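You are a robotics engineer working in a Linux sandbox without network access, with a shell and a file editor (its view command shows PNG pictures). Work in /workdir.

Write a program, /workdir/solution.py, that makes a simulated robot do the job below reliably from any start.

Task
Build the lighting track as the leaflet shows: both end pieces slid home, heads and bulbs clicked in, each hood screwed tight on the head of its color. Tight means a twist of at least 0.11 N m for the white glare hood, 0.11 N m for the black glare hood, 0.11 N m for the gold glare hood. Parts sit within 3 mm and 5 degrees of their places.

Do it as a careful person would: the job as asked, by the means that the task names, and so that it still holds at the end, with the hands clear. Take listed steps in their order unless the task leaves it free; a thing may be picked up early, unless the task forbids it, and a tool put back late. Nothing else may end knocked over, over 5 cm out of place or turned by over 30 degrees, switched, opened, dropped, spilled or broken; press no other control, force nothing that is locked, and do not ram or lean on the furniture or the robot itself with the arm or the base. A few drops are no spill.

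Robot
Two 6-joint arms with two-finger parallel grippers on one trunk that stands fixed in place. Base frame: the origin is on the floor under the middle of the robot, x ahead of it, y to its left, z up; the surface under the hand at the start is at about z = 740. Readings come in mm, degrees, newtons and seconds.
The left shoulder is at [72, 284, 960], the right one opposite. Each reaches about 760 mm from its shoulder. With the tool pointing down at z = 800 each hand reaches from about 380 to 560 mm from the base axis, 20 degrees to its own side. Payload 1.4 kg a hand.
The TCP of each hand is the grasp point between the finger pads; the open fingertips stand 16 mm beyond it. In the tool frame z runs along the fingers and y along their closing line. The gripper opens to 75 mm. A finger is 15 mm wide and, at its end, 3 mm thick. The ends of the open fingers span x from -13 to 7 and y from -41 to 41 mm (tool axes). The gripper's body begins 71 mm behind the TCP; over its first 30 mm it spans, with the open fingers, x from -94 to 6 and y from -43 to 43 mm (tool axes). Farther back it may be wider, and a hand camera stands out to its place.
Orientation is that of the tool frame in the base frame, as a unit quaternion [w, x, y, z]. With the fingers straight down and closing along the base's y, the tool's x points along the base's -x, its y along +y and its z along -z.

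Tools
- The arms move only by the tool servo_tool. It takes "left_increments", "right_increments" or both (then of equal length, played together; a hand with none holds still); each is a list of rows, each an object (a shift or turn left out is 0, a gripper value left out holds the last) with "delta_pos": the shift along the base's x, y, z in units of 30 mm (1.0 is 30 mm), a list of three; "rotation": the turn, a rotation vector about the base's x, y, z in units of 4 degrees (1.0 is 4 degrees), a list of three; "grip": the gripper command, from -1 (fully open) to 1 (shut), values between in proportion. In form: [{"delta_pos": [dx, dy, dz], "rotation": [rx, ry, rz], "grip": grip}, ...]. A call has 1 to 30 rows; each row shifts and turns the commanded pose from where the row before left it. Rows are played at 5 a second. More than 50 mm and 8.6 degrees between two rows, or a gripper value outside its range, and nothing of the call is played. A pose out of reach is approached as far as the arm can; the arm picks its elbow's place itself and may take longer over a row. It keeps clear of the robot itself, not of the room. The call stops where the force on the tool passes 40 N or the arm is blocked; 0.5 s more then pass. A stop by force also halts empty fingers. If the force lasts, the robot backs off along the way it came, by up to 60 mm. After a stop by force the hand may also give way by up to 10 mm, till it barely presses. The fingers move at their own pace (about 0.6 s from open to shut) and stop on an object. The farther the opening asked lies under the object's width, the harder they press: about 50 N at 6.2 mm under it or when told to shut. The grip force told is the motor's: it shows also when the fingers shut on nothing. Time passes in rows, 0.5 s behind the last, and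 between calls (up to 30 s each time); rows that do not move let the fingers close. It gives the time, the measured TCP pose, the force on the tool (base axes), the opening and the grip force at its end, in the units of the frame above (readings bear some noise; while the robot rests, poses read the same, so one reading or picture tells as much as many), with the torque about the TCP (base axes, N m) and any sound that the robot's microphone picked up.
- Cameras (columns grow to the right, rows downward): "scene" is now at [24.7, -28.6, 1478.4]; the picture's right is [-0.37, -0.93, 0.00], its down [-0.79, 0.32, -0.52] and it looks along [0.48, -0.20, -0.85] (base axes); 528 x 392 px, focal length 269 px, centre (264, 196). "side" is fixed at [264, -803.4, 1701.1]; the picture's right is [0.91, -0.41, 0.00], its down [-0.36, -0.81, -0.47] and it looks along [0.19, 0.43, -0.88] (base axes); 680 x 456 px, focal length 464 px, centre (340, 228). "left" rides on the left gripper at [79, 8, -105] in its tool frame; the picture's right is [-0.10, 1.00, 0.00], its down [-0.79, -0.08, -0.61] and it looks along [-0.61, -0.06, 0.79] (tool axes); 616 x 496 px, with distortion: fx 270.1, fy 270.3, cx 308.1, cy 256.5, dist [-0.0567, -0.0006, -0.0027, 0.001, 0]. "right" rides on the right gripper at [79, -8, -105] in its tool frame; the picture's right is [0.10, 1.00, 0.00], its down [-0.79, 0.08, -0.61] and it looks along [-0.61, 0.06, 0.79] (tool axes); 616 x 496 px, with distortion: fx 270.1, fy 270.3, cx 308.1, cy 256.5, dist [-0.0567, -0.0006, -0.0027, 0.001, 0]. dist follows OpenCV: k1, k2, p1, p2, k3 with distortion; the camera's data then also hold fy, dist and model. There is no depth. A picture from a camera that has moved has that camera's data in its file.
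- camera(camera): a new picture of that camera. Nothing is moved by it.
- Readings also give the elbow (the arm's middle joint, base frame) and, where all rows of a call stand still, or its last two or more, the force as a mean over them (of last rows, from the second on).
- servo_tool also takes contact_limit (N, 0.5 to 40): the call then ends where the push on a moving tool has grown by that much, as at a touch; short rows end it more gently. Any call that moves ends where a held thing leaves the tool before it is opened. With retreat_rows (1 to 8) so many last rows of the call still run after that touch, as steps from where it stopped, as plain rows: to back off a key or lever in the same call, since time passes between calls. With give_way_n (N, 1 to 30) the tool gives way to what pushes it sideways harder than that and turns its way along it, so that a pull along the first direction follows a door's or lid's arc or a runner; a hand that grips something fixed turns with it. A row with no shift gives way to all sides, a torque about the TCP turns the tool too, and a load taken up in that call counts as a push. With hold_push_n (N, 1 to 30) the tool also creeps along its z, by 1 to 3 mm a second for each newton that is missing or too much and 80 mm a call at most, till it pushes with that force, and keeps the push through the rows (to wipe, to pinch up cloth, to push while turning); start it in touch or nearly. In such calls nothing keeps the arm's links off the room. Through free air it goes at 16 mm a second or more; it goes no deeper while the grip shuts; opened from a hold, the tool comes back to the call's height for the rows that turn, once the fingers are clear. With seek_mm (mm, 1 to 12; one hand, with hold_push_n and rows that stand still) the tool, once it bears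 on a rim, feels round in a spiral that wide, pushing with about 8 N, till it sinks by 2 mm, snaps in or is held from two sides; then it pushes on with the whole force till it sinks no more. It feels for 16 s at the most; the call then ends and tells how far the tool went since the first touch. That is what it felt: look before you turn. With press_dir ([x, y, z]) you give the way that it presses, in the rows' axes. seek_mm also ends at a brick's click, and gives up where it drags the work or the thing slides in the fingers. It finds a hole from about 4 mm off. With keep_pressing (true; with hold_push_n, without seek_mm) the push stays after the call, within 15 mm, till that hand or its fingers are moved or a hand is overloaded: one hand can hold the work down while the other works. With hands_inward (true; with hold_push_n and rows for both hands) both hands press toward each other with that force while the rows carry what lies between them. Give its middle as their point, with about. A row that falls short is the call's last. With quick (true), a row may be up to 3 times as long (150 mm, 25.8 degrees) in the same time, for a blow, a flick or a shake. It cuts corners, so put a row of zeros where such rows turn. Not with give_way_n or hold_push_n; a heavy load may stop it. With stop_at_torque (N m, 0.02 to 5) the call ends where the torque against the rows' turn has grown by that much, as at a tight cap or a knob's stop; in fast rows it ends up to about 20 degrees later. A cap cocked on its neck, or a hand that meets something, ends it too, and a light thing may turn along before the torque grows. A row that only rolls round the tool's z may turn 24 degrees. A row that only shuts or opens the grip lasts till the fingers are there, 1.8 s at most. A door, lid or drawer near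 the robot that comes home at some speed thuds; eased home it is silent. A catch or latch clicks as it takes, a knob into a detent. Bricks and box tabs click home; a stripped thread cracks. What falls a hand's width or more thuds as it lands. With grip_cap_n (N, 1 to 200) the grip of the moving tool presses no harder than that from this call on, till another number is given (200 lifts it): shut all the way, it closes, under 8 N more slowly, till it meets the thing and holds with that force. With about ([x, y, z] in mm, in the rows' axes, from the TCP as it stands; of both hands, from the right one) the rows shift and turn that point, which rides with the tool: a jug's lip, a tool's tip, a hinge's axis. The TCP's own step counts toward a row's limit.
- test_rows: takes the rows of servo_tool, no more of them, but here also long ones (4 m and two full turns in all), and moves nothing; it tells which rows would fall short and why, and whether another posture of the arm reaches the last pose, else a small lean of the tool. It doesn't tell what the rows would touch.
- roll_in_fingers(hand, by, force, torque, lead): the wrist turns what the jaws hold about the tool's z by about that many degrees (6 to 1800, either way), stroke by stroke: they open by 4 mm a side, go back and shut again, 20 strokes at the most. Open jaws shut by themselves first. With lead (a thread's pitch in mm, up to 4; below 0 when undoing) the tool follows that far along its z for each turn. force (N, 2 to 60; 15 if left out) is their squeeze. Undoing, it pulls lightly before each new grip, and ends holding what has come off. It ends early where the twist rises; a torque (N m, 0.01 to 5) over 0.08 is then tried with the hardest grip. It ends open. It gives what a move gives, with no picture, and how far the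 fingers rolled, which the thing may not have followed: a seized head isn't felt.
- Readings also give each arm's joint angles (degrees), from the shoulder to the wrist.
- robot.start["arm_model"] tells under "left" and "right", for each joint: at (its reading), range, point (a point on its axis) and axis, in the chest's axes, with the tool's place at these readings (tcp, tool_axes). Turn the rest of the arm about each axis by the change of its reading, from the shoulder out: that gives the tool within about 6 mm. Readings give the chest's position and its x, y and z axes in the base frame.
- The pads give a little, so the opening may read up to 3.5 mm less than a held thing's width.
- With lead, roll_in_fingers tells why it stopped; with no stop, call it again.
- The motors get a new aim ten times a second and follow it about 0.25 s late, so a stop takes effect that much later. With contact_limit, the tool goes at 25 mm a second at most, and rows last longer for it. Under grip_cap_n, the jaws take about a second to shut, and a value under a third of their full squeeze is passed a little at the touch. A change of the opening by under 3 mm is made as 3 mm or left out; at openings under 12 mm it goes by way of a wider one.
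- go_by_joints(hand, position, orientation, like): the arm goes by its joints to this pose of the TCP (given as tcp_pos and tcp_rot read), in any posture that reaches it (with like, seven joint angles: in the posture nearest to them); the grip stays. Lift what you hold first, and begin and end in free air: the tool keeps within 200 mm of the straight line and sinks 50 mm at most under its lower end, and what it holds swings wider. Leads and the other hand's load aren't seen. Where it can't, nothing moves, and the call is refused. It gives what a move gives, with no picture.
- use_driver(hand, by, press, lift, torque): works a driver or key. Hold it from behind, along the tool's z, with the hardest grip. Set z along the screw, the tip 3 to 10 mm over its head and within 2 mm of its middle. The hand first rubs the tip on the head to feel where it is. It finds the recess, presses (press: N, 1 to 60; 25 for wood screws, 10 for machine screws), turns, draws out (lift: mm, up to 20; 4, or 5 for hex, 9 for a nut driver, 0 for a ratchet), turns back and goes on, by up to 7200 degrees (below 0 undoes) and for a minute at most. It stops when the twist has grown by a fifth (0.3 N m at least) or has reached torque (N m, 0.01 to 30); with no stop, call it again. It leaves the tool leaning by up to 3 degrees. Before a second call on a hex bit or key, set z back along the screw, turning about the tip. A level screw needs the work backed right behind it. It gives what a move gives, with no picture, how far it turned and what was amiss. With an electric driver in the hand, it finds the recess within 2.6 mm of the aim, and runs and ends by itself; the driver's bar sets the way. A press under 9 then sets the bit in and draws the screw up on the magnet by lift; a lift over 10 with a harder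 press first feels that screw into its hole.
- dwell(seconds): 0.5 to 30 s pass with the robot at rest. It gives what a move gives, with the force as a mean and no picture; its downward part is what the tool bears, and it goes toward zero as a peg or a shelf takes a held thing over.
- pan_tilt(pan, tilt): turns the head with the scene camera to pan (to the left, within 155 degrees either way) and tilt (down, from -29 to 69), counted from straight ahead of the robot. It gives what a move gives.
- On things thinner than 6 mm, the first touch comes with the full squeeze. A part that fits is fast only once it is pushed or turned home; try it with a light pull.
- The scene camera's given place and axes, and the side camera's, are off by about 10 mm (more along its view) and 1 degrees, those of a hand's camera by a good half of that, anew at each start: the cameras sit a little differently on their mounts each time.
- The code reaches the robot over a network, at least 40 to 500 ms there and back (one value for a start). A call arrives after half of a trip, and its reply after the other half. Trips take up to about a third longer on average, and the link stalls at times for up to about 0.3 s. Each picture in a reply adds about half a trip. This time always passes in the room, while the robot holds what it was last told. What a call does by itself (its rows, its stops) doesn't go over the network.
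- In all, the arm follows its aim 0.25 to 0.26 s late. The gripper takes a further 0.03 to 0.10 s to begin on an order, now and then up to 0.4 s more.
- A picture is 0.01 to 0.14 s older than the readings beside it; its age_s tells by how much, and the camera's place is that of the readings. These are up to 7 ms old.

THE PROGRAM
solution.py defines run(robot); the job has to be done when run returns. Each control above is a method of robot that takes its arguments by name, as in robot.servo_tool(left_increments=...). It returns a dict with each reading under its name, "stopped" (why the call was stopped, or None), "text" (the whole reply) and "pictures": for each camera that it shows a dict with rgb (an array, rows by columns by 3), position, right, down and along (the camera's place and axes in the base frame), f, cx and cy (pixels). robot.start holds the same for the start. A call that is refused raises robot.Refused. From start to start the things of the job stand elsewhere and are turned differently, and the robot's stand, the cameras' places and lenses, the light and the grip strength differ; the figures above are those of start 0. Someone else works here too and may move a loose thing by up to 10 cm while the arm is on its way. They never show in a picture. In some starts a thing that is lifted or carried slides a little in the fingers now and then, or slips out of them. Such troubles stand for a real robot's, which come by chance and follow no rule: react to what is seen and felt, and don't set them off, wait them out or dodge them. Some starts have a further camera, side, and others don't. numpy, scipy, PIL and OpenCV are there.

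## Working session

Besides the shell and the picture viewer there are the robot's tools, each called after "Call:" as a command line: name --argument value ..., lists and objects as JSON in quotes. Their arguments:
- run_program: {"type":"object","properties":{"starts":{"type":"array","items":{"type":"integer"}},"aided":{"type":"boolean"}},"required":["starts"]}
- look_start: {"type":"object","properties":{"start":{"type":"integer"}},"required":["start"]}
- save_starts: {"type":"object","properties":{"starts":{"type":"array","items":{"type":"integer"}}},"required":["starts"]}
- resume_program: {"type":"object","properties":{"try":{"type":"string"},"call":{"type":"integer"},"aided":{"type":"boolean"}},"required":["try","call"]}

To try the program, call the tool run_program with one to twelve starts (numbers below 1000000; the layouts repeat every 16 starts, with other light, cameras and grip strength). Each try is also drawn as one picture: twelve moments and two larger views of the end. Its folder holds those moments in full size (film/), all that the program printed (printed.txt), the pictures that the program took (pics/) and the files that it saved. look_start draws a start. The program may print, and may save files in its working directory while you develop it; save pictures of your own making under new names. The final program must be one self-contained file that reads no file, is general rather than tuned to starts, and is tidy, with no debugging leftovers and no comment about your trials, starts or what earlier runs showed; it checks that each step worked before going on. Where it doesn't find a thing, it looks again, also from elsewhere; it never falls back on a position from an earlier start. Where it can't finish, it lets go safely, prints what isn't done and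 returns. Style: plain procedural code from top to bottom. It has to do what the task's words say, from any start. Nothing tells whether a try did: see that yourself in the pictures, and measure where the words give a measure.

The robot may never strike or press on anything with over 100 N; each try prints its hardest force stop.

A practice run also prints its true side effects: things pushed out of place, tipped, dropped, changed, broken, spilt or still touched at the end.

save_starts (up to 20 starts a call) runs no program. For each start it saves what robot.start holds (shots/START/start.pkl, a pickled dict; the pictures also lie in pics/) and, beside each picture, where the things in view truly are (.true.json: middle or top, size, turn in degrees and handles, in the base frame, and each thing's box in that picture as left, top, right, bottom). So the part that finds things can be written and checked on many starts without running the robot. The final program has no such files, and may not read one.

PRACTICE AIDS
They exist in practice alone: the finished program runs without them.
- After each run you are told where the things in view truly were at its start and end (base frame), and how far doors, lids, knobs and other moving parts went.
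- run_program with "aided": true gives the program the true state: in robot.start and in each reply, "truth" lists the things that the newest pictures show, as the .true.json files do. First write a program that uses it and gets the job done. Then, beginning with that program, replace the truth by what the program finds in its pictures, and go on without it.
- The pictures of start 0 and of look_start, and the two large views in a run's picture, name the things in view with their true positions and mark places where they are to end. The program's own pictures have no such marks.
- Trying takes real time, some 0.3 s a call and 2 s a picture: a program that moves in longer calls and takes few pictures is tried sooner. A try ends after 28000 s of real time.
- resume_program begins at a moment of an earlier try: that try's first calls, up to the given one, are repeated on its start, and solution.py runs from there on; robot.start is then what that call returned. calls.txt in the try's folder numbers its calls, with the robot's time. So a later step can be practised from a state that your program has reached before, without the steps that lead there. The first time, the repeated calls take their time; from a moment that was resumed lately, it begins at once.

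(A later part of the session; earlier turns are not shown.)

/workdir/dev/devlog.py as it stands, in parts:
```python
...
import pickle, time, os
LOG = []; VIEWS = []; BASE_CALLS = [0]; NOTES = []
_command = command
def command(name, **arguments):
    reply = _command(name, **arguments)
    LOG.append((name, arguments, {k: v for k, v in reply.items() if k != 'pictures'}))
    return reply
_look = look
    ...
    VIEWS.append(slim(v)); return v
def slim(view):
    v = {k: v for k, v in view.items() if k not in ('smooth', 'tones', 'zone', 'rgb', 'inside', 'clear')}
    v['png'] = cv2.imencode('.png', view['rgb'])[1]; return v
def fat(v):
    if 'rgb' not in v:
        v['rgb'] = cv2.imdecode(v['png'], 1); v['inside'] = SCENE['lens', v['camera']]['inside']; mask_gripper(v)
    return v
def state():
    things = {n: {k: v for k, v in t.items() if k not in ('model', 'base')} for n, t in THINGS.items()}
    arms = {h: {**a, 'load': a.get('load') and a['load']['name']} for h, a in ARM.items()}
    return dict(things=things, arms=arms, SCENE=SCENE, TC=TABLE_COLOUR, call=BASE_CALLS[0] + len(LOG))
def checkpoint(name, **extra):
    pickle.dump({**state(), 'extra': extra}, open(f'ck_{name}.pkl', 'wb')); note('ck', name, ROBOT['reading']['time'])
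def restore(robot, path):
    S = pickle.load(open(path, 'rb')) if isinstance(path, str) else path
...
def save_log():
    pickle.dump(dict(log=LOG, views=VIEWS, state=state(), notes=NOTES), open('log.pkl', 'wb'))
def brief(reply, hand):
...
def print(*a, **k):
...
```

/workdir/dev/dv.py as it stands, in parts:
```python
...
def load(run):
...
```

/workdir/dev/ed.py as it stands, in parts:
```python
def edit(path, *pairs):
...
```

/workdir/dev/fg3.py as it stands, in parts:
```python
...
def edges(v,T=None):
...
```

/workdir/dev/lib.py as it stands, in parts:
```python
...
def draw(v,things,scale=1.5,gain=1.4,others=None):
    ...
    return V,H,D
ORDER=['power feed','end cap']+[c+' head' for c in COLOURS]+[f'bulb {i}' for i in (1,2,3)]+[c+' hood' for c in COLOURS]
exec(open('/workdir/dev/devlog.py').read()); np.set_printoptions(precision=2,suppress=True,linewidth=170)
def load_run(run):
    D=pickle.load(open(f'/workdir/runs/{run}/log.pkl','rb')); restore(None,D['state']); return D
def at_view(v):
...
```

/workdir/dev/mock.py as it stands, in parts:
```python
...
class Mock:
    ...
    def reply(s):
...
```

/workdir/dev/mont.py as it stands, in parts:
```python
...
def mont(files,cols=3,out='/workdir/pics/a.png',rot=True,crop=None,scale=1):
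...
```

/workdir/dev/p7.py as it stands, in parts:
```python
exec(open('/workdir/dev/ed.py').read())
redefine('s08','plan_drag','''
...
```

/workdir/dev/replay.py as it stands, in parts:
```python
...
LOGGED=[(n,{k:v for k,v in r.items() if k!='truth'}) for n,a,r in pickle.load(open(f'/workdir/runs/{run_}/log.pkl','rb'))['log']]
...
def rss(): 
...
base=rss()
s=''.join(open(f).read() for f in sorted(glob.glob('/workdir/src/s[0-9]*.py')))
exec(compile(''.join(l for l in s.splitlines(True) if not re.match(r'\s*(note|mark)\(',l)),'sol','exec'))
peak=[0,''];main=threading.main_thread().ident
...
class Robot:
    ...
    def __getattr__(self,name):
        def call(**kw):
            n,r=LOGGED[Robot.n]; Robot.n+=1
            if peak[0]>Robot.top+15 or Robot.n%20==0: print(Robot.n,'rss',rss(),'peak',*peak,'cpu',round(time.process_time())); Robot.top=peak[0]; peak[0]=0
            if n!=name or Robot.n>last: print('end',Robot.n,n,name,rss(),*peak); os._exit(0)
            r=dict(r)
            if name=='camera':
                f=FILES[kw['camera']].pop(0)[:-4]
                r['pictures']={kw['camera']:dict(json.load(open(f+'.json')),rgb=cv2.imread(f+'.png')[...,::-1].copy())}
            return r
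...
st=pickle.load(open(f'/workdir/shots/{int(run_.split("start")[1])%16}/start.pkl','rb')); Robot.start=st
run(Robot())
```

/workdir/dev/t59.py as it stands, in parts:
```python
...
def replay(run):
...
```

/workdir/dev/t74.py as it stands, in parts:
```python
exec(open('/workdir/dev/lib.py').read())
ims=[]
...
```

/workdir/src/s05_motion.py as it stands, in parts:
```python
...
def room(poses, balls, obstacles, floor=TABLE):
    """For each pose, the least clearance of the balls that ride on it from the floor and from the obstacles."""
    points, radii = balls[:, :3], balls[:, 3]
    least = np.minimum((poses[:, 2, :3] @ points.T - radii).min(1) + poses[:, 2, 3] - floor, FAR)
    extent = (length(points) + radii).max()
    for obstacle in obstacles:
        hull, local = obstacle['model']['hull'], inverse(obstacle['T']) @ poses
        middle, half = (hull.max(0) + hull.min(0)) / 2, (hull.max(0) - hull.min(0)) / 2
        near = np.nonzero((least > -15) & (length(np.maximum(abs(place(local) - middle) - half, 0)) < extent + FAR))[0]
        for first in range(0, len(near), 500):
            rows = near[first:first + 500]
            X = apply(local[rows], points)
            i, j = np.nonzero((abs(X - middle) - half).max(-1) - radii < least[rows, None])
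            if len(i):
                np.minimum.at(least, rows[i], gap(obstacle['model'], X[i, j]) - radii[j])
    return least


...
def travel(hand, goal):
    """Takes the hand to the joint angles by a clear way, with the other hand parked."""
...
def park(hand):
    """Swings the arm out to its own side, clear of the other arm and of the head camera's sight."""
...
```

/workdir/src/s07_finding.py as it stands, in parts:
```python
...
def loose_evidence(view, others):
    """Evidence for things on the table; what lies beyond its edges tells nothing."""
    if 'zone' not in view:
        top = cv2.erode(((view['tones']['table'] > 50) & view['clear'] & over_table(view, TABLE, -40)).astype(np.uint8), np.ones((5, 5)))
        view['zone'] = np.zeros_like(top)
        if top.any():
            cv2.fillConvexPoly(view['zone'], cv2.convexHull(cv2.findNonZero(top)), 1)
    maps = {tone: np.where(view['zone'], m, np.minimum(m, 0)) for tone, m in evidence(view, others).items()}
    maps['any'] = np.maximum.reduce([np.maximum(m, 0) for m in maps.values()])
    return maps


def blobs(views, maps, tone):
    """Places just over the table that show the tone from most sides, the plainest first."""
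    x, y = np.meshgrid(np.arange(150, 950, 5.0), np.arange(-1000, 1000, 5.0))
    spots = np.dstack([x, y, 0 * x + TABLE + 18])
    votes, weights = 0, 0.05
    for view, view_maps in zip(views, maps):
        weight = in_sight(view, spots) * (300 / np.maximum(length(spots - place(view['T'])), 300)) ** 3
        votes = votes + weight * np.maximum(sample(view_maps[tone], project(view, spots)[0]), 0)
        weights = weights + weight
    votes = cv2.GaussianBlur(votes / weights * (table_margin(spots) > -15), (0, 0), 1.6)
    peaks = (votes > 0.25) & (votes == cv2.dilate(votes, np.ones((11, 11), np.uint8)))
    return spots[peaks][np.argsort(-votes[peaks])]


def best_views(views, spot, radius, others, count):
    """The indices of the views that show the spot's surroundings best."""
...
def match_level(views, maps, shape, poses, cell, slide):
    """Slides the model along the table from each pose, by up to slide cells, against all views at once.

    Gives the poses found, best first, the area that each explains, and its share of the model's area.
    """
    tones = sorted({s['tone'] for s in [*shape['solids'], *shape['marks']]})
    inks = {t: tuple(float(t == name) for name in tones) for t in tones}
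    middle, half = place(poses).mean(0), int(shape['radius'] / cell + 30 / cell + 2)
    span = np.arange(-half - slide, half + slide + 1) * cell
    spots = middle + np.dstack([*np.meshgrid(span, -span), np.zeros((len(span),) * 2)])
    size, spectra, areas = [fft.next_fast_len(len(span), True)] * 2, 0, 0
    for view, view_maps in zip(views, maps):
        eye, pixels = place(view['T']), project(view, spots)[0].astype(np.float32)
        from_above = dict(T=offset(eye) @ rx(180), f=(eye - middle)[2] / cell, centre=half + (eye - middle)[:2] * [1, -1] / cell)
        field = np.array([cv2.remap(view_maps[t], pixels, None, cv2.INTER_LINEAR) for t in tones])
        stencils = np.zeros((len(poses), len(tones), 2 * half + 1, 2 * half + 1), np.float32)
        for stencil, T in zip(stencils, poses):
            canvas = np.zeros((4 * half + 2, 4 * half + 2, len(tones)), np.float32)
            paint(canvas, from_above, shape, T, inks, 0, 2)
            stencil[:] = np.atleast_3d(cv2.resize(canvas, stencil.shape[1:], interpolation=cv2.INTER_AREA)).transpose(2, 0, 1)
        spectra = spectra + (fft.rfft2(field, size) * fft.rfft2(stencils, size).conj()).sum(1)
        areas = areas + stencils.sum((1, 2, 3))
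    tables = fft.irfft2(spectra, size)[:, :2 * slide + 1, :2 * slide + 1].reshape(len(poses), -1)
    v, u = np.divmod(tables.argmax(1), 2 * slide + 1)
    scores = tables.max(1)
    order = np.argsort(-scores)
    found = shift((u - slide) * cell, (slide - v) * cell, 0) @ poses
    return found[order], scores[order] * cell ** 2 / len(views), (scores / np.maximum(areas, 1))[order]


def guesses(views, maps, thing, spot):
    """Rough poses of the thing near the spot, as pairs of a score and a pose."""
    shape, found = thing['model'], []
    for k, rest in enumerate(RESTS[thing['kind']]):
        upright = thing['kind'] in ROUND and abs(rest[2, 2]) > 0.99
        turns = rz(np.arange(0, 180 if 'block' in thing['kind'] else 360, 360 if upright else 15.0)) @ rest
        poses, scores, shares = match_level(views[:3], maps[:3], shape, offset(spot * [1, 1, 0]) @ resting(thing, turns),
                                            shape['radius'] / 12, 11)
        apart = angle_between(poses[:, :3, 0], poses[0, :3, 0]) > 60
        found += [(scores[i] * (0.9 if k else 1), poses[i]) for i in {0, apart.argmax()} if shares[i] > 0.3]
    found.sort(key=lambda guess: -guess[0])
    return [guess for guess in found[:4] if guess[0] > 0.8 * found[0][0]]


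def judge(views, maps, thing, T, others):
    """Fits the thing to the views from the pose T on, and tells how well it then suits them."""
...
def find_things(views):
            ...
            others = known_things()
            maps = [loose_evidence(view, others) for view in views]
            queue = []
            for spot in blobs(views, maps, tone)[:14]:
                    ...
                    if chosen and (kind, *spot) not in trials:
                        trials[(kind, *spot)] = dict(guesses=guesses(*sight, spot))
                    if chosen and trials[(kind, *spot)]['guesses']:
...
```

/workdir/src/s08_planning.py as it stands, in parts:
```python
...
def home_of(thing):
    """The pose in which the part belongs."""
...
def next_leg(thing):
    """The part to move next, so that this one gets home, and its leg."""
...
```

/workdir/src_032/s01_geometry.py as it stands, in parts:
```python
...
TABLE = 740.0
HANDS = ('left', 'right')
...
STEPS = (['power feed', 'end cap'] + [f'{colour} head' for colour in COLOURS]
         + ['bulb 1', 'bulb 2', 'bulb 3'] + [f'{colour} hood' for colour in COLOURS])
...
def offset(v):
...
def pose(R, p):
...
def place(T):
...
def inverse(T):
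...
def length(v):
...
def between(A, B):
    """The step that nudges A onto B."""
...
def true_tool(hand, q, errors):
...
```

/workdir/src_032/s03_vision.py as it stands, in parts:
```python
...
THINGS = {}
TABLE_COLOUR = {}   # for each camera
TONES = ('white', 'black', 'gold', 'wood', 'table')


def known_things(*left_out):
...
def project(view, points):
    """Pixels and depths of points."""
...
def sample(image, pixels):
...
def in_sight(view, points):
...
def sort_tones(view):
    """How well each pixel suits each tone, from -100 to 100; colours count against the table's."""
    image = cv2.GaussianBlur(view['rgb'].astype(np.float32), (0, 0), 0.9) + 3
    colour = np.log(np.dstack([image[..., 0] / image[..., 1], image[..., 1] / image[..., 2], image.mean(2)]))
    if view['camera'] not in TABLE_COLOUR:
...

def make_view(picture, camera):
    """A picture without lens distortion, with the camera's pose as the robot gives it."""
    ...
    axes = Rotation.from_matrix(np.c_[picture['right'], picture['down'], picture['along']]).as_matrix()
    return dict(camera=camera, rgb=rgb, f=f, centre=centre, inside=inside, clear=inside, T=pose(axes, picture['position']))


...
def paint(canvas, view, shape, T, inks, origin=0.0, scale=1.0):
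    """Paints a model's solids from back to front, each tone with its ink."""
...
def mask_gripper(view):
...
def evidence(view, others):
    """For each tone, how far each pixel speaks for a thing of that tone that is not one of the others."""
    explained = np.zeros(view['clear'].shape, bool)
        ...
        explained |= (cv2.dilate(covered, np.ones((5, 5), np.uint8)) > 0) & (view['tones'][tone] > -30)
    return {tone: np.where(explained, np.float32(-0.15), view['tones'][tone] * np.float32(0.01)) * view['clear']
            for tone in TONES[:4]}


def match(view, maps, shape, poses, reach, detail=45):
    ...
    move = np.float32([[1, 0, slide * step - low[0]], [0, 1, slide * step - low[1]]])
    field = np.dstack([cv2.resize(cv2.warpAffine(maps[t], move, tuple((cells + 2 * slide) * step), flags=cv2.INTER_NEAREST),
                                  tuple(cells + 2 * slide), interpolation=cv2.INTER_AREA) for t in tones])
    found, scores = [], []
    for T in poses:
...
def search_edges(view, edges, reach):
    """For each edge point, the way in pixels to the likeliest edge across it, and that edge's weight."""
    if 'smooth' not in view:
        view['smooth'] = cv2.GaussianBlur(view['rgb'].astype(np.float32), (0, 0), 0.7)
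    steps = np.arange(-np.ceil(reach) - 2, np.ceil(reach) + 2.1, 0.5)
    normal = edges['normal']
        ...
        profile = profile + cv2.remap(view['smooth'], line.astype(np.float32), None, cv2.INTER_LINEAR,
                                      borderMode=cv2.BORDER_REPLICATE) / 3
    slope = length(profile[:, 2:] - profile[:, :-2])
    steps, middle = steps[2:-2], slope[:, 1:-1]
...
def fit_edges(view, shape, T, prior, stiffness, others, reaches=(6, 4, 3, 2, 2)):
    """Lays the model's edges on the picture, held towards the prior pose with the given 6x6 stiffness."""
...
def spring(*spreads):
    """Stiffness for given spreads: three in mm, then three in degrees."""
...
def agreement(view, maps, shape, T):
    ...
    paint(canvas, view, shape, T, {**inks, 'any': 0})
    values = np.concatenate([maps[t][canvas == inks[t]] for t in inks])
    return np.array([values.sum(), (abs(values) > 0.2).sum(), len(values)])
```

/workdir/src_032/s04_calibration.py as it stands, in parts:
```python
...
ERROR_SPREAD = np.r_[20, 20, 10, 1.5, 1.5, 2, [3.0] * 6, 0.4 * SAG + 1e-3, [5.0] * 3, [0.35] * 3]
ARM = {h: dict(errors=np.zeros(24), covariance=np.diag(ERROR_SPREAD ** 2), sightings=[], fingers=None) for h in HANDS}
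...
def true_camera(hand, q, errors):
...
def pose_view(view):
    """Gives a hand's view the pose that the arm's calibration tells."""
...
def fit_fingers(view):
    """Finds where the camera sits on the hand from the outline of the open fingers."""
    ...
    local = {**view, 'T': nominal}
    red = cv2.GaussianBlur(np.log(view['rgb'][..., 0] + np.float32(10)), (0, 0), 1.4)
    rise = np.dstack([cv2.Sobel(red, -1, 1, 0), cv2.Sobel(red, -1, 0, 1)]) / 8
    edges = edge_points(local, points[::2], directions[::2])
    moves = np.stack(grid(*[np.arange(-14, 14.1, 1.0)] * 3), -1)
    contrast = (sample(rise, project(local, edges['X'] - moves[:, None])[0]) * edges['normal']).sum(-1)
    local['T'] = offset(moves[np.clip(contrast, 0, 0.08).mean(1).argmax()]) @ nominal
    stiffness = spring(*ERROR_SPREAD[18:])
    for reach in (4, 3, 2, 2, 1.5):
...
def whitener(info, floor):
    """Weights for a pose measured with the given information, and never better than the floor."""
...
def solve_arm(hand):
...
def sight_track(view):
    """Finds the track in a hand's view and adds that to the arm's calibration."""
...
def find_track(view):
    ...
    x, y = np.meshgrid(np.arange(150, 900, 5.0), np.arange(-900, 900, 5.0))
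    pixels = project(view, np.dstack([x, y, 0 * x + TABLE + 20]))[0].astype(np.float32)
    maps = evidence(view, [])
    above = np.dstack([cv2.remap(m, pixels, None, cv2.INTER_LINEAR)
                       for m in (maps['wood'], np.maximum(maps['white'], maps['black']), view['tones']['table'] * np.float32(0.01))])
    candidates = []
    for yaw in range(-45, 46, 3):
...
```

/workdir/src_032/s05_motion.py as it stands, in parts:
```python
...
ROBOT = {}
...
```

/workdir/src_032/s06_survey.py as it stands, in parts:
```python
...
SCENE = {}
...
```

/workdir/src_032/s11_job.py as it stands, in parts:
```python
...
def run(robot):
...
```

```bash
cd /workdir; export OMP_NUM_THREADS=1; python - <<'E'
exec(open('dev/ed.py').read())
edit('s03', """    return {tone: np.where(explained, np.float32(-0.15), view['tones'][tone] * np.float32(0.01)) * view['clear']
            for tone in TONES[:4]}
""", """    return {tone: np.where(explained, np.int8(-15), view['tones'][tone]) * view['clear'] for tone in TONES[:4]}


def resampled(tone_map, pixels):
    \"\"\"A map of tones or evidence at the given pixels, from -1 to 1.\"\"\"
    return cv2.remap(tone_map.astype(np.int16), pixels.astype(np.float32), None, cv2.INTER_LINEAR) * np.float32(0.01)
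""", '''"""For each tone, how far each pixel speaks for a thing of that tone that is not one of the others."""''',
'''"""For each tone, how far each pixel speaks for a thing of that tone that is not one of the others, from -100 to 100."""''',
"""    field = np.dstack([cv2.resize(cv2.warpAffine(maps[t], move, tuple((cells + 2 * slide) * step), flags=cv2.INTER_NEAREST),
                                  tuple(cells + 2 * slide), interpolation=cv2.INTER_AREA) for t in tones])
""", """    crops = [cv2.warpAffine(maps[t] * np.float32(0.01), move, tuple((cells + 2 * slide) * step), flags=cv2.INTER_NEAREST) for t in tones]
    field = np.dstack([cv2.resize(crop, tuple(cells + 2 * slide), interpolation=cv2.INTER_AREA) for crop in crops])
""", """    values = np.concatenate([maps[t][canvas == inks[t]] for t in inks])
""", """    values = np.concatenate([maps[t][canvas == inks[t]] for t in inks]) / 100
""", """    if 'smooth' not in view:
        view['smooth'] = cv2.GaussianBlur(view['rgb'].astype(np.float32), (0, 0), 0.7)
""", "", """                                      borderMode=cv2.BORDER_REPLICATE) / 3
""", """                                      borderMode=cv2.BORDER_REPLICATE) / (3 * SHADES)
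""", """    return dict(camera=camera, rgb=rgb, f=f, centre=centre, inside=inside, clear=inside, T=pose(axes, picture['position']))
""", """    smooth = cv2.GaussianBlur(rgb * np.int16(SHADES), (0, 0), 0.7)
    return dict(camera=camera, smooth=smooth, f=f, centre=centre, inside=inside, clear=inside, T=pose(axes, picture['position']))
""", """    image = cv2.GaussianBlur(view['rgb'].astype(np.float32), (0, 0), 0.9) + 3
""", """    image = cv2.GaussianBlur(view['smooth'] / np.float32(SHADES), (0, 0), 0.57) + 3
""", """TONES = ('white', 'black', 'gold', 'wood', 'table')
""", """TONES = ('white', 'black', 'gold', 'wood', 'table')
SHADES = 64   # a smoothed picture keeps so many steps for each of the camera's
""")
edit('s04', """    red = cv2.GaussianBlur(np.log(view['rgb'][..., 0] + np.float32(10)), (0, 0), 1.4)
""", """    red = cv2.GaussianBlur(np.log(view['smooth'][..., 0] / np.float32(SHADES) + 10), (0, 0), 1.2)
""", """    contrast = (sample(rise, project(local, edges['X'] - moves[:, None])[0]) * edges['normal']).sum(-1)
    local['T'] = offset(moves[np.clip(contrast, 0, 0.08).mean(1).argmax()]) @ nominal
""", """    contrast = [np.clip((sample(rise, project(local, edges['X'] - some[:, None])[0]) * edges['normal']).sum(-1), 0, 0.08).mean(1)
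                for some in np.array_split(moves, 29)]
    local['T'] = offset(moves[np.concatenate(contrast).argmax()]) @ nominal
""", """    pixels = project(view, np.dstack([x, y, 0 * x + TABLE + 20]))[0].astype(np.float32)
""", """    pixels = project(view, np.dstack([x, y, 0 * x + TABLE + 20]))[0]
""", """    above = np.dstack([cv2.remap(m, pixels, None, cv2.INTER_LINEAR)
                       for m in (maps['wood'], np.maximum(maps['white'], maps['black']), view['tones']['table'] * np.float32(0.01))])
""", """    above = np.dstack([resampled(m, pixels) for m in (maps['wood'], np.maximum(maps['white'], maps['black']), view['tones']['table'])])
""")
edit('s07', """np.maximum(sample(view_maps[tone], project(view, spots)[0]), 0)
""", """np.maximum(sample(view_maps[tone], project(view, spots)[0]), 0) / 100
""", """        eye, pixels = place(view['T']), project(view, spots)[0].astype(np.float32)
""", """        eye, pixels = place(view['T']), project(view, spots)[0]
""", """np.array([cv2.remap(view_maps[t], pixels, None, cv2.INTER_LINEAR) for t in tones])""", """np.array([resampled(view_maps[t], pixels) for t in tones])""")
edit('s05', """    points, radii = balls[:, :3], balls[:, 3]
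""", """    if len(poses) > 2000:
        return np.concatenate([room(some, balls, obstacles, floor) for some in np.array_split(poses, len(poses) // 2000 + 1)])
    points, radii = balls[:, :3], balls[:, 3]
""", """        for first in range(0, len(near), 500):
            rows = near[first:first + 500]
""", """        for first in range(0, len(near), 200):
            rows = near[first:first + 200]
""")
E
grep -n "rgb" src/*.py | cut -c1-140; python -u dev/replay.py 032_start53 100
python - <<'E'
import cv2,numpy as np
a=np.random.rand(50,50,3).astype(np.float32)*255; a=a.astype(np.uint8)
f=cv2.GaussianBlur(a.astype(np.float32),(0,0),0.7); g=cv2.GaussianBlur(a*np.int16(64),(0,0),0.7); print(g.dtype,abs(g/64-f).max(), abs(cv2.GaussianBlur(f,(0,0),.57)-cv2.GaussianBlur(a.astype(np.float32),(0,0),.9)).max(), np.__version__, cv2.__version__)
E
```

```text
src/s03_vision.py:69:    rgb, f = np.ascontiguousarray(picture['rgb']), picture['f']
src/s03_vision.py:71:    inside = np.ones(rgb.shape[:2], np.uint8)
src/s03_vision.py:77:                                           (rgb.shape[1] + 60, rgb.shape[0] + 50), cv2.CV_32FC1)
src/s03_vision.py:78:        rgb = cv2.remap(rgb, *maps, cv2.INTER_CUBIC, borderMode=cv2.BORDER_REPLICATE)
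src/s03_vision.py:82:    smooth = cv2.GaussianBlur(rgb * np.int16(SHADES), (0, 0), 0.7)
base 36 54
1 rss 59 peak 59 model<make_model<add_things<begin cpu 1
7 rss 72 peak 92 project<<genexpr><find_leaflet<begin cpu 2
15 rss 109 peak 109 sight_track<calibrate<survey<run cpu 5
20 rss 118 peak 118 sight_track<calibrate<survey<run cpu 7
end 20 camera servo_tool 118 0 sight_track<calibrate<survey<run
int16 0.0078125 3.6361313 2.3.5 4.12.0
```

```bash
cd /workdir; export OMP_NUM_THREADS=1; python - <<'E'
s=open('dev/replay.py').read()
s=s.replace("""            n,r=LOGGED[Robot.n]; Robot.n+=1
""","""            while name=='camera' and LOGGED[Robot.n][0]!='camera': ROBOT['reading']=LOGGED[Robot.n][1]; Robot.n+=1
            if name!='camera' and LOGGED[Robot.n][0]=='camera': return ROBOT['reading']
            n,r=LOGGED[Robot.n]; Robot.n+=1
""").replace("if n!=name or Robot.n>last","if Robot.n>last")
s=s.replace("run(Robot())","def travel(hand,goal):\n    command('servo_tool')\n    while LOGGED[Robot.n][0]=='servo_tool': command('servo_tool')\n    ARM[hand]['parked']=False\ndef park(hand): command('servo_tool'); ARM[hand]['parked']=True\nsurvey(Robot()); print('survey',rss(),*peak,[n for n,t in THINGS.items() if t['T'] is None]); peak[0]=0\nfor n in STEPS: next_leg(THINGS[n]); THINGS[n].update(T=home_of(THINGS[n]),fitted=True); print(n,rss(),*peak,round(time.process_time())); peak[0]=0")
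open('dev/replay.py','w').write(s)
s=open('dev/devlog.py').read()
s=s.replace("""    LOG.append((name, arguments, {k: v for k, v in reply.items() if k != 'pictures'}))
""","""    LOG.append(pickle.dumps((name, arguments, {k: v for k, v in reply.items() if k != 'pictures'})))
    if name == 'camera': LAST_PICTURE[0] = reply['pictures'][arguments['camera']]
""").replace("NOTES = []","NOTES = []; LAST_PICTURE = [None]; FOLDER = ['.']")
a=s.index("def slim"); b=s.index("def state")
s=s[:a]+'''def slim(view):
    v = {k: v for k, v in view.items() if k not in ('smooth', 'tones', 'zone', 'rgb', 'inside', 'clear')}
    p = dict(LAST_PICTURE[0]); p['rgb'] = cv2.imencode('.png', np.ascontiguousarray(p['rgb']))[1]
    with open('views.bin', 'ab') as f: v['at'] = f.tell(); pickle.dump(p, f)
    return v
def fat(v):
    if 'smooth' not in v:
        if 'png' in v: v['smooth'] = cv2.GaussianBlur(cv2.imdecode(v['png'], 1) * np.int16(SHADES), (0, 0), 0.7)
        else:
            with open(FOLDER[0] + '/views.bin', 'rb') as f: f.seek(v['at']); p = pickle.load(f)
            p['rgb'] = cv2.imdecode(p['rgb'], 1); v['smooth'] = make_view(p, v['camera'])['smooth']
        v['rgb'] = (v['smooth'] // SHADES).astype(np.uint8); v['inside'] = SCENE['lens', v['camera']]['inside']; mask_gripper(v)
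    return v
'''+s[b:]
s=s.replace("pickle.dump(dict(log=LOG, views","pickle.dump(dict(log=[pickle.loads(e) for e in LOG], views")
open('dev/devlog.py','w').write(s)
s=open('dev/lib.py').read()
s=s.replace("restore(None,D['state']); return D","restore(None,D['state']); FOLDER[0]=f'/workdir/runs/{run}'; return D")
open('dev/lib.py','w').write(s)
E
python -u dev/replay.py 032_start53 100
```

```text
base 36 54
1 rss 59 peak 58 wedge<make_model<add_things<begin cpu 0
7 rss 73 peak 92 project<<genexpr><find_leaflet<begin cpu 1
17 rss 113 peak 113 ramp<sort_tones<look<calibrate cpu 5
20 rss 110 peak 121 sort_tones<look<calibrate<survey cpu 5
29 rss 140 peak 140 evidence<sight_track<calibrate<survey cpu 7
35 rss 156 peak 156 sort_tones<look<calibrate<survey cpu 9
40 rss 162 peak 162 fit_fingers<calibrate<survey cpu 10
51 rss 169 peak 180 ramp<sort_tones<look<calibrate cpu 12
60 rss 194 peak 194 fit_fingers<calibrate<survey cpu 14Traceback (most recent call last):
  File "/workdir/dev/replay.py", line 46, in <module>
    survey(Robot()); print('survey',rss(),*peak,[n for n,t in THINGS.items() if t['T'] is None]); peak[0]=0
    ~~~~~~^^^^^^^^^
  File "sol", line 2264, in survey
  File "sol", line 1237, in calibrate
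Setback: the right camera does not find the track
```

```bash
cd /workdir; export OMP_NUM_THREADS=1; sed -i "s/^survey(Robot())/_st=sight_track\ndef sight_track(v):\n    r=_st(v); print(Robot.n,v['camera'],r,ARM[v['camera']]['fingers'] and round(ARM[v['camera']]['fingers']['support'],2),v['q'].round()); return r\nsurvey(Robot())/" dev/replay.py; python -u dev/replay.py 032_start53 45 | grep -v rss; sed -n 1,40p runs/032_start53/calls.txt | awk '{printf "%s:%s ",$1,substr($4,1,3)}'
```

```text
base 36 54
8 left False 0.98 [13. 35. 73. 70. 87. 26.]
10 left False 0.98 [-42.  21. 101.  65.  46. -15.]
12 left True 0.98 [ 51.   5. 138.   6. 124. -73.]
14 left True 1.0 [ 24. -29. 129.  43.  98.  13.]
16 left True 1.0 [ 35.  -5. 114.  57. 121.  12.]
18 left True 1.0 [ 36.  22.  78.  79. 104.  41.]
20 left True 1.0 [-17.  14. 103.  64.  48.  12.]
23 left False 1.0 [-72.  15.  81.  85.  90.  -0.]
25 left False 1.0 [-72.  15.  81.  85.  90.  -0.]
28 left False 1.0 [-72.  15.  81.  85.  90.  -0.]
30 left False 1.0 [-72.  15.  81.  85.  90.  -0.]
32 left False 1.0 [-72.  15.  81.  85.  90.  -0.]
34 right True 0.97 [ 57.  37.  63.  74. 104.  65.]
36 right False 0.98 [ 61.  27.  67.  79. 115.  86.]
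41 right False 0.98 [-72.  15.  81.  85.  90.   0.]
43 right False 0.98 [-72.  15.  81.  85.  90.  -0.]
end 46 servo_tool servo_tool 173 173 fit_fingers<calibrate<survey
1:cam 2:cam 3:ser 4:ser 5:pan 6:cam 7:ser 8:cam 9:ser 10:cam 11:ser 12:cam 13:ser 14:cam 15:ser 16:cam 17:ser 18:cam 19:ser 20:cam 21:ser 22:ser 23:cam 24:ser 25:cam 26:ser 27:ser 28:cam 29:ser 30:cam 31:ser 32:cam 33:ser 34:cam 35:ser 36:cam 37:dwe 38:ser 39:ser 40:ser 
```

```bash
cd /workdir; export OMP_NUM_THREADS=1; sed "s#/workdir/src/#/workdir/src_032/#" dev/replay.py > /tmp/r_old.py; python -u /tmp/r_old.py 032_start53 22 | grep -v rss; for s in 48 49 50 51 53 54 55 57 58 59; do python - <<E
import pickle
S=pickle.load(open('runs/032_start$s/ck_survey.pkl','rb')); D=pickle.load(open('runs/032_start$s/log.pkl','rb'))
print($s,[(len(S['arms'][h]['sightings']),sum(v['camera']==h and v['call']<=S['call'] for v in D['views'])) for h in ('left','right')],end=' ')
E
done
```

```text
base 36 54
8 left False 0.98 [13. 35. 73. 70. 87. 26.]
10 left False 0.98 [-42.  21. 101.  65.  46. -15.]
12 left True 0.98 [ 51.   5. 138.   6. 124. -73.]
14 left True 1.0 [ 24. -29. 129.  43.  98.  13.]
16 left True 1.0 [ 35.  -5. 114.  57. 121.  12.]
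18 left True 1.0 [ 36.  22.  78.  79. 104.  41.]
20 left True 1.0 [-17.  14. 103.  64.  48.  12.]
end 23 camera camera 155 155 command<look<calibrate<survey
48 [(7, 10), (7, 16)] 49 [(7, 8), (7, 8)] 50 [(7, 8), (7, 8)] 51 [(7, 7), (7, 7)] 53 [(7, 7), (7, 7)] 54 [(7, 7), (7, 7)] 55 [(7, 8), (7, 8)] 57 [(7, 7), (7, 7)] 58 [(7, 7), (7, 7)] 59 [(7, 7), (7, 7)] 
```

```bash
cd /workdir; export OMP_NUM_THREADS=1; cat > dev/t75.py <<'E'
exec(open('/workdir/dev/lib.py').read())
for s in eval(sys.argv[1]):
    D=load_run(f'032_start{s}'); out=[]
    final={h:ARM[h]['errors'].copy() for h in HANDS}
    for h in HANDS:
        v=fat([v for v in D['views'] if v['camera']==h][0]); ok=[]
        for seed in range(6):
            RANDOM=np.random.default_rng(seed)
            ARM[h].update(errors=np.zeros(24),covariance=np.diag(ERROR_SPREAD**2),sightings=[],fingers=None)
            pose_view(v); sort_tones(v); fit_fingers(v); solve_arm(h); pose_view(v); T0=v['T']
            good=true_camera(h,v['q'],final[h])
            r=sight_track(v); ok.append('-' if not r else '+' if length(between(v['T'],good)[:3])<10 else 'X')
        out.append((''.join(ok),between(T0,good).round()))
    print(s,*[f'{a} {b}' for a,b in out])
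E
python dev/t75.py "48,49,50,51,53" & python dev/t75.py "54,55,57,58,59"; wait
```

```text
54 +-++++ [-8.  6. -1.  0. -4. -1.] ++++++ [-7. 12.  2.  1. -2. -1.]
55 X++X++ [-12.   9.  10.  -0.   3.  -0.] ++++++ [-5.  1. -5. -3.  2.  1.]
57 +++++X [-24.   9.   2.  -0.  -1.   1.] ++++++ [-35.  -4.   3.   2.  -2.  -5.]
58 ++X+++ [-0. 26.  2. -2. -2. -5.] ++++X+ [ 4. 13.  3. -0. -0. -0.]
59 ++++++ [ 19. -31.   3.  -0.  -2.   2.] +++X++ [ 18. -21.   4.   2.  -3.  -1.]
48 ++++++ [-9.  4. -3.  1. -3. -3.] X++XX+ [-11.   8.   2.  -0.  -2.  -4.]
49 ++++X+ [-20.  -5.  -1.  -0.  -6.  -1.] -+++XX [-6.  1.  6. -2.  1.  0.]
50 +X+X++ [ 6. -4. 10. -3. -2.  3.] +++X++ [14. -1.  4. -1.  1. -0.]
51 X++XXX [ 4. 16. -2. -2. -5. -3.] X+++X+ [13. 19.  5.  1.  1. -3.]
53 X+X+++ [-8. -1.  8.  1.  2.  0.] X+XXXX [-19.   1.   8.   5.  -2.  -1.]
```

```bash
cd /workdir; export OMP_NUM_THREADS=1; cat > dev/t76.py <<'E'
exec(open('/workdir/dev/lib.py').read())
for s in eval(sys.argv[1]):
    D=load_run(f'{sys.argv[2]}_start{s}'); track=THINGS['track']; last=pickle.load(open(f'runs/{sys.argv[2]}_start{s}/ck_survey.pkl','rb'))['call']
    for h in HANDS:
        old=ARM[h]['errors'].copy(); S=ARM[h]['sightings']
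        def resid(): return np.array([length(w@between(seen,cam@inverse(true_camera(h,q,ARM[h]['errors']))@track['T'])) for q,cam,seen,w in ARM[h]['sightings']])
        r0=resid(); V=[fat(v) for v in D['views'] if v['camera']==h and v['call']<=last][:12]; sup=[]
        for it in range(2):
            new=[]; sup=[]
            for v in V:
                pose_view(v); T=track['T']; f=fit_edges(v,track['model'],T,T,spring(15,15,15,3,3,3),[],(5,4,3,2,2)); sup.append(round(f['support'],2))
                if f['support']>0.5 and f['count']>120: new.append((v['q'],v['T'],f['T'],whitener(0.3*f['info'],[0.7]*3+[0.1]*3)))
            ARM[h]['sightings']=new; solve_arm(h)
        q=np.array([v['q'] for v in D['views'] if v['camera']==h and v['call']>last] or [V[0]['q']])
        d=between(true_tool(h,q,old),true_tool(h,q,ARM[h]['errors']))
        print(s,h,'resid',r0.round().astype(int),'->',resid().round().astype(int),'move',np.sqrt((d**2).mean(0)).round(1))
E
python dev/t76.py "48,49,50,51,53" 032 & python dev/t76.py "54,55,57,58,59" 032; wait
```

```text
54 left resid [1 1 2 3 1 2 2] -> [1 1 2 3 1 2 2] move [0. 0. 0. 0. 0. 0.]
54 right resid [2 1 4 1 2 1 1] -> [2 1 4 1 2 1 1] move [0. 0. 0. 0. 0. 0.]
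55 left resid [5 1 2 1 1 2 0] -> [2 1 2 2 1 2 1] move [0.4 0.2 0.5 0.1 0.1 0. ]
55 right resid [1 3 1 1 3 2 3] -> [1 2 2 1 3 2 3] move [0.3 0.7 0.4 0.1 0.  0. ]
57 left resid [1 2 1 1 1 1 1] -> [1 2 1 1 1 1 1] move [0. 0. 0. 0. 0. 0.]
57 right resid [1 2 3 2 2 1 2] -> [1 2 3 2 2 1 2] move [0.3 0.1 0.1 0.  0.  0.1]
58 left resid [8 1 1 2 3 1 2] -> [2 1 1 1 3 1 2] move [0.4 0.3 0.3 0.  0.1 0. ]
58 right resid [2 3 2 1 2 2 1] -> [2 3 2 1 2 2 1] move [0.  0.  0.1 0.  0.  0. ]
59 left resid [3 2 2 2 2 2 1] -> [3 2 2 2 2 2 1] move [0. 0. 0. 0. 0. 0.]
59 right resid [1 0 3 2 2 1 2] -> [1 1 3 2 2 1 2] move [0. 0. 0. 0. 0. 0.]
48 left resid [2 2 3 2 1 2 2] -> [2 2 3 2 1 2 2] move [0.2 0.  0.1 0.  0.  0. ]
48 right resid [1 1 1 1 1 1 1] -> [1 1 1 1 1 1 1 2 1 1] move [0.2 0.1 0.1 0.  0.1 0. ]
49 left resid [1 2 3 2 2 2 1] -> [1 1 2 1 2 2 1] move [0.2 0.8 0.3 0.  0.  0. ]
49 right resid [2 2 1 1 1 2 2] -> [2 1 1 1 1 2 2] move [0. 0. 0. 0. 0. 0.]
50 left resid [1 1 2 1 1 0 1] -> [1 1 2 1 1 0 1] move [0. 0. 0. 0. 0. 0.]
50 right resid [9 1 3 1 2 3 2] -> [1 1 3 1 2 3 2] move [0.2 0.3 0.4 0.  0.1 0. ]
51 left resid [1 2 2 2 1 2 3] -> [1 2 2 2 1 2 3] move [0. 0. 0. 0. 0. 0.]
51 right resid [3 2 2 1 1 1 2] -> [4 2 2 2 1 1 2] move [0.1 0.1 0.1 0.  0.  0. ]
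53 left resid [1 3 1 1 2 1 1] -> [1 2 1 1 2 1 1] move [0.2 0.1 0.1 0.  0.  0. ]
53 right resid [12  1  2  2  2  2  2] -> [2 1 2 2 2 2 1] move [0.2 0.5 0.9 0.  0.3 0. ]
```

```bash
cd /workdir; export OMP_NUM_THREADS=1; cat > dev/t78.py <<'E'
exec(open('/workdir/dev/lib.py').read())
for run_ in sys.argv[1:]:
    D=load_run(run_); S=pickle.load(open(f'runs/{run_}/ck_survey.pkl','rb')); V=[v for v in D['views'] if v['call']<=S['call']]
    print(run_,[(v['call'],[n for n,(T,f) in v['poses'].items() if T is None]) for v in V[14::2] if sum(T is None for T,f in v['poses'].values())<10])
E
python dev/t78.py 032_start48 032_start49 032_start50 032_start55 029_start{24,25,32,19,20,26,29,40,41,33,37,44} | cut -c1-250
```

```text
032_start48 [(39, ['bulb 1', 'gold hood']), (50, ['bulb 1']), (54, ['bulb 1']), (61, ['bulb 1']), (71, ['bulb 1']), (75, ['bulb 1'])]
032_start49 [(40, ['black head'])]
032_start50 [(39, ['gold hood'])]
032_start55 [(41, ['gold head'])]
029_start24 []
029_start25 []
029_start32 [(40, ['bulb 1', 'gold hood']), (51, ['bulb 1']), (57, ['bulb 1']), (62, ['bulb 1']), (70, ['bulb 1']), (74, ['bulb 1'])]
029_start19 []
029_start20 []
029_start26 []
029_start29 []
029_start40 []
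029_start41 []
029_start33 []
029_start37 [(38, ['gold head'])]
029_start44 []
```

```bash
cd /workdir; export OMP_NUM_THREADS=1; cat > dev/t79.py <<'E'
exec(open('/workdir/dev/lib.py').read())
run_='032_start48'
D=load_run(run_); S=pickle.load(open(f'runs/{run_}/ck_survey.pkl','rb')); V=[v for v in D['views'] if v['call']<=S['call']]; restore(None,S)
v=V[-1]; known=[place(T) for n,(T,f) in v['poses'].items() if n.startswith('bulb ') and 'block' not in n and T is not None]
b=[THINGS[f'bulb {i}'] for i in (1,2,3) if min(length(place(THINGS[f'bulb {i}']['T'])-k) for k in known)>20][0]; print(b['name'],place(b['T']), place(THINGS['leaflet']['T']))
ims=[]
for v in V:
    fat(v); pose_view(v)
    if in_sight(v,place(b['T'])[None])[0]:
        u,d=project(v,place(b['T'])); k=2.0*d/300
        im=draw(v,[THINGS['leaflet']],1,1.0); ims.append(cv2.putText(cv2.warpAffine(im,np.float32([[-k,0,120+k*u[0]],[0,-k,120+k*u[1]]]),(240,240),flags=cv2.INTER_CUBIC),f"{v['call']} {d:.0f}",(3,15),0,.5,(0,255,255)))
mont(ims,6)
E
python dev/t79.py
```

```text
bulb 1 [ 689.88 -240.17  765.5 ] [ 808.94 -293.09  873.  ]
```

View /workdir/pics/a.png

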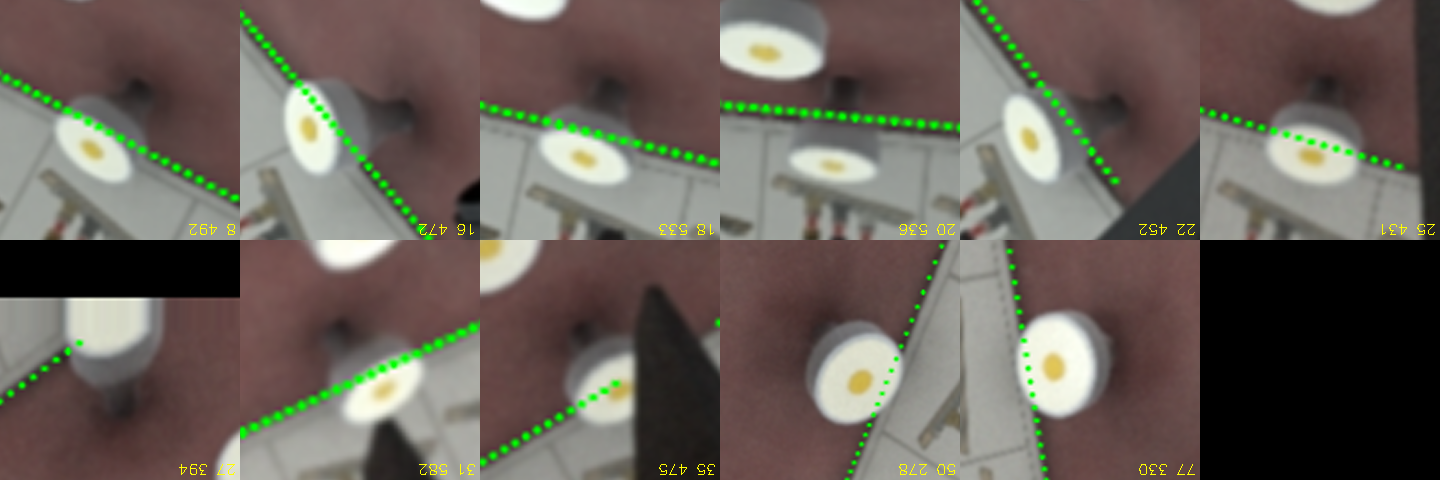

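```bash
cd /workdir; export OMP_NUM_THREADS=1; cat > dev/t80.py <<'E'
exec(open('/workdir/dev/lib.py').read())
for run_ in ('032_start48','029_start32'):
  D=load_run(run_); S=pickle.load(open(f'runs/{run_}/ck_survey.pkl','rb')); V=[v for v in D['views'] if v['call']<=S['call']]; restore(None,S)
  for v in V: fat(v); pose_view(v); sort_tones(v)
  b=min([THINGS[f'bulb {i}'] for i in (1,2,3)],key=lambda t:length(place(t['T'])-[690,-240,765])); T=b['T']; b['T']=None; others=known_things(); print(place(T))
  for n in (14,16,18,22):
    views=V[:n]; maps=[loose_evidence(v,others) for v in views]; B=blobs(views,maps,'white'); d=length((B-place(T))[:,:2]) if len(B) else np.array([999])
    spot=B[d.argmin()] if d.min()<40 else place(T)*[1,1,0]+[0,0,758]
    ch=best_views(views,spot,b['model']['radius'],others,4); sight=[views[i] for i in ch],[maps[i] for i in ch],b
    G=guesses(*sight,spot); f=judge(*sight,T,others)
    print(n,'blobs',len(B),'rank',d.argmin(),round(d.min()),'views',[views[i]['call'] for i in ch],'guesses',[(round(s),length(place(P)-place(T)).round()) for s,P in G],'judge',round(f['support'],2),round(f['purity'],2),f['good'])
E
python dev/t80.py
```

```text
[ 689.88 -240.17  765.5 ]
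14 blobs 1 rank 0 5 views [25, 8, 18, 31] guesses [] judge 0.79 0.12 False
16 blobs 1 rank 0 5 views [25, 8, 18, 31] guesses [] judge 0.79 0.12 False
18 blobs 1 rank 0 5 views [50, 25, 8, 18] guesses [] judge 0.76 0.45 False
22 blobs 1 rank 0 5 views [50, 25, 8, 18] guesses [] judge 0.76 0.45 False
[ 678.58 -266.24  765.5 ]
14 blobs 1 rank 0 7 views [36, 8, 34, 18] guesses [] judge 0.79 0.13 False
16 blobs 1 rank 0 7 views [36, 8, 34, 18] guesses [] judge 0.79 0.13 False
18 blobs 1 rank 0 7 views [51, 36, 8, 34] guesses [] judge 0.79 0.56 True
22 blobs 1 rank 0 7 views [51, 36, 8, 34] guesses [] judge 0.79 0.56 True
```

```bash
cd /workdir; export OMP_NUM_THREADS=1; python - <<'E'
exec(open('dev/ed.py').read())
edit('s07', """    maps['any'] = np.maximum""", """    backdrop = np.zeros_like(view['zone'])
    paint(backdrop, view, THINGS['leaflet']['model'], THINGS['leaflet']['T'], {'white': 1})
    maps['white'][(backdrop > 0) & (view['tones']['white'] > -30)] = 0
    maps['any'] = np.maximum""", '''"""Evidence for things on the table; what lies beyond its edges tells nothing."""''', '''"""Evidence for things on the table; what lies beyond its edges tells nothing, nor does white before the leaflet."""''',
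"""dict(guesses=guesses(*sight, spot))""", """dict(guesses=guesses(*sight, spot, 3) or guesses(*sight, spot, 1))""",
'''def guesses(views, maps, thing, spot):
    """Rough poses of the thing near the spot, as pairs of a score and a pose."""''', '''def guesses(views, maps, thing, spot, count):
    """Rough poses of the thing near the spot, going by so many of the views; as pairs of a score and a pose."""''',
"views[:3], maps[:3]", "views[:count], maps[:count]")
E
sed -i 's/G=guesses(\*sight,spot)/G=guesses(*sight,spot,3) or guesses(*sight,spot,1)/' dev/t80.py; python dev/t80.py;  python dev/t77.py 032_start55 032_start48 032_start50 032_start51 032_start49 029_start24 029_start44 & python dev/t77.py 032_start53 032_start54 032_start57 032_start58 032_start59 029_start29 029_start20 028_start30 028_start31; wait
```

```text
[ 689.88 -240.17  765.5 ]
14 blobs 1 rank 0 5 views [25, 8, 18, 31] guesses [] judge 0.79 0.29 False
16 blobs 1 rank 0 5 views [25, 8, 18, 31] guesses [] judge 0.79 0.29 False
18 blobs 1 rank 0 5 views [50, 25, 8, 18] guesses [(2189, np.float64(2.0))] judge 0.76 0.55 True
22 blobs 1 rank 0 5 views [50, 25, 8, 18] guesses [(2189, np.float64(2.0))] judge 0.76 0.55 True
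[ 678.58 -266.24  765.5 ]
14 blobs 1 rank 0 7 views [36, 8, 34, 18] guesses [] judge 0.79 0.3 False
16 blobs 1 rank 0 7 views [36, 8, 34, 18] guesses [] judge 0.79 0.3 False
18 blobs 1 rank 0 7 views [51, 36, 8, 34] guesses [(1220, np.float64(1.0))] judge 0.79 0.64 True
22 blobs 1 rank 0 7 views [51, 36, 8, 34] guesses [(1220, np.float64(1.0))] judge 0.79 0.64 True
032_start55 16 rss 64 149 164 cpu 11 black hood [ -3.   4.   3. 175.  -2.  -6.]
032_start48 26 rss 167 204 237 cpu 15 black head [ 5.  1. -5.  3. -0.  3.] black hood [-3.  1.  4. -0. -0. -0.] gold head [-3. -5. -0.  3.  4. -0.]
032_start50 16 rss 240 169 175 cpu 18 bulb 1 [-2.  3. -0.  0.  0.  6.]
032_start51 14 rss 175 175 171 cpu 14
032_start49 16 rss 173 173 169 cpu 14 black head MISSING black hood [-2.  3. -0.  0.  0.  0.]
029_start24 15 rss 168 168 168 cpu 15
029_start44 14 rss 171 171 171 cpu 14
032_start53 14 rss 71 128 176 cpu 14 gold head [-3.  1. -1. -3.  3. 11.]
032_start54 14 rss 179 179 180 cpu 16
032_start57 14 rss 182 181 182 cpu 14
032_start58 14 rss 184 184 182 cpu 13
032_start59 14 rss 183 183 183 cpu 13
029_start29 14 rss 185 185 189 cpu 15
029_start20 14 rss 191 191 197 cpu 14
028_start30 16 rss 199 199 204 cpu 12 gold head [-1. -3.  0.  0. -0. -0.]
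028_start31 14 rss 205 205 192 cpu 15
```

```bash
cd /workdir; export OMP_NUM_THREADS=1; cat dev/t70.py | cut -c1-220; cat > dev/t81.py <<'E'
# whole-order plan on logged surveys
exec(open('/workdir/dev/lib.py').read())
for run_ in sys.argv[1:]:
    restore(None,f'runs/{run_}/ck_survey.pkl'); out=[]
    for n in STEPS:
        th=THINGS[n]
        for k in range(8):
            try: p,leg=next_leg(th)
            except Setback: out.append(f'!!{n}'); break
            if 'step' in leg: p['T']=offset(leg['step'])@p['T']; out.append(f"drag:{p['name']}")
            elif leg['rest'] is not None: p.update(T=leg['rest'],lain=p['lain']+[leg['rest']]); out.append(f"{p['name']}>{leg['cost']:.0f}")
            else:
                if leg['cost']>6: out.append(f"{p['name']}={leg['cost']:.0f}")
                break
        th.update(T=home_of(th),fitted=True)
    print(run_[-2:],*out,sep='; ')
E
(python dev/t81.py 032_start{48,49,50,51,53,54,55,56} > /tmp/a.txt &  python dev/t81.py 032_start{57,58,59} 029_start{20,44,29} 028_start{30,31} > /tmp/b.txt; wait); cat /tmp/a.txt /tmp/b.txt
```

```text
# whole-order plan on random layouts: t70 first last
exec(open('/workdir/dev/t67.py').read().split("if __name__")[0])
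MODELS={}; _mm=make_model
def make_model(kind,colour='white'):
    if (kind,colour) not in MODELS: MODELS[kind,colour]=_mm(kind,colour)
    return MODELS[kind,colour]
KIND={'feed':'power feed','cap':'end cap','head':'gold head','bulb':'bulb 1','hood':'gold hood'}
def layout(k):
    restore(None,L[k%16]); R=np.random.default_rng(1000+k)
    for t in loose_parts(): t['T']=None
    for n in STEPS: RANGE[n]=RANGE[KIND[THINGS[n]['kind']]]
    for n in R.permutation(STEPS): THINGS[n]['T'],_=sample_part(str(n),R)
def whole(k,until=None):
    layout(k); out=[]; t0=time.time(); fail=False
    for n in STEPS:
        th=THINGS[n]; txt=''
        if n==until: return
        for i in range(13):
            try:
                if i==12: raise Setback('loop')
                t,leg=next_leg(th)
            except Setback as e:
                fail=True
                txt+=' FAIL %s %s(take %s, fit %s)'%(n,'loop' if i==12 else '',[round(float(grasp_costs(h,th,th['T'][None],obstacles_for(h,th)).min()),1) for h in HANDS],[round(float(home_costs(h,th,obstacles_for(h,th)).
            txt+=f" {'' if t is th else '['+t['name']+']'}{'drag' if 'step' in leg else leg['hand'][0]}{leg['cost']:.0f}"
            if 'step' in leg: t['T']=offset(leg['step'])@t['T']; continue
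            if leg['rest'] is None: break
            t['T']=leg['rest']; t['lain']=t['lain']+[leg['rest']]
        th.update(T=home_of(th),fitted=True); out.append(txt)
    print(k,'BAD' if fail else 'ok',round(time.time()-t0),'s |',' |'.join(out),flush=True)
if __name__=='__main__':
    for k in (eval(sys.argv[1])): whole(k)
48; end cap>11; black head>8; gold head>7
49; white head>6; black head>9; gold head>6
50; white head>5; black head>11; gold head>9; bulb 2>8
51; black head>7; gold head>7
53; black head>5; gold head>12; white hood>5
54; bulb 1>7
55; black head>5; end cap>12; white head>8; gold head>8; black hood>13
56; gold head>5; drag:end cap; bulb 2>5; end cap>17; black hood>15; gold hood>9
57; drag:power feed; power feed>13; white head>8; black head>8
58; black head=7
59; white head>13; black head>7; gold head>6; white hood>5; black hood=6
20; power feed>10
44; black head>5; white head>6; black head>6; gold head>7; white hood>6
29; white head>7; black head>9
30; white head>8
31; bulb 3>5; end cap>10; white head>10; black head>7; gold head>7
```

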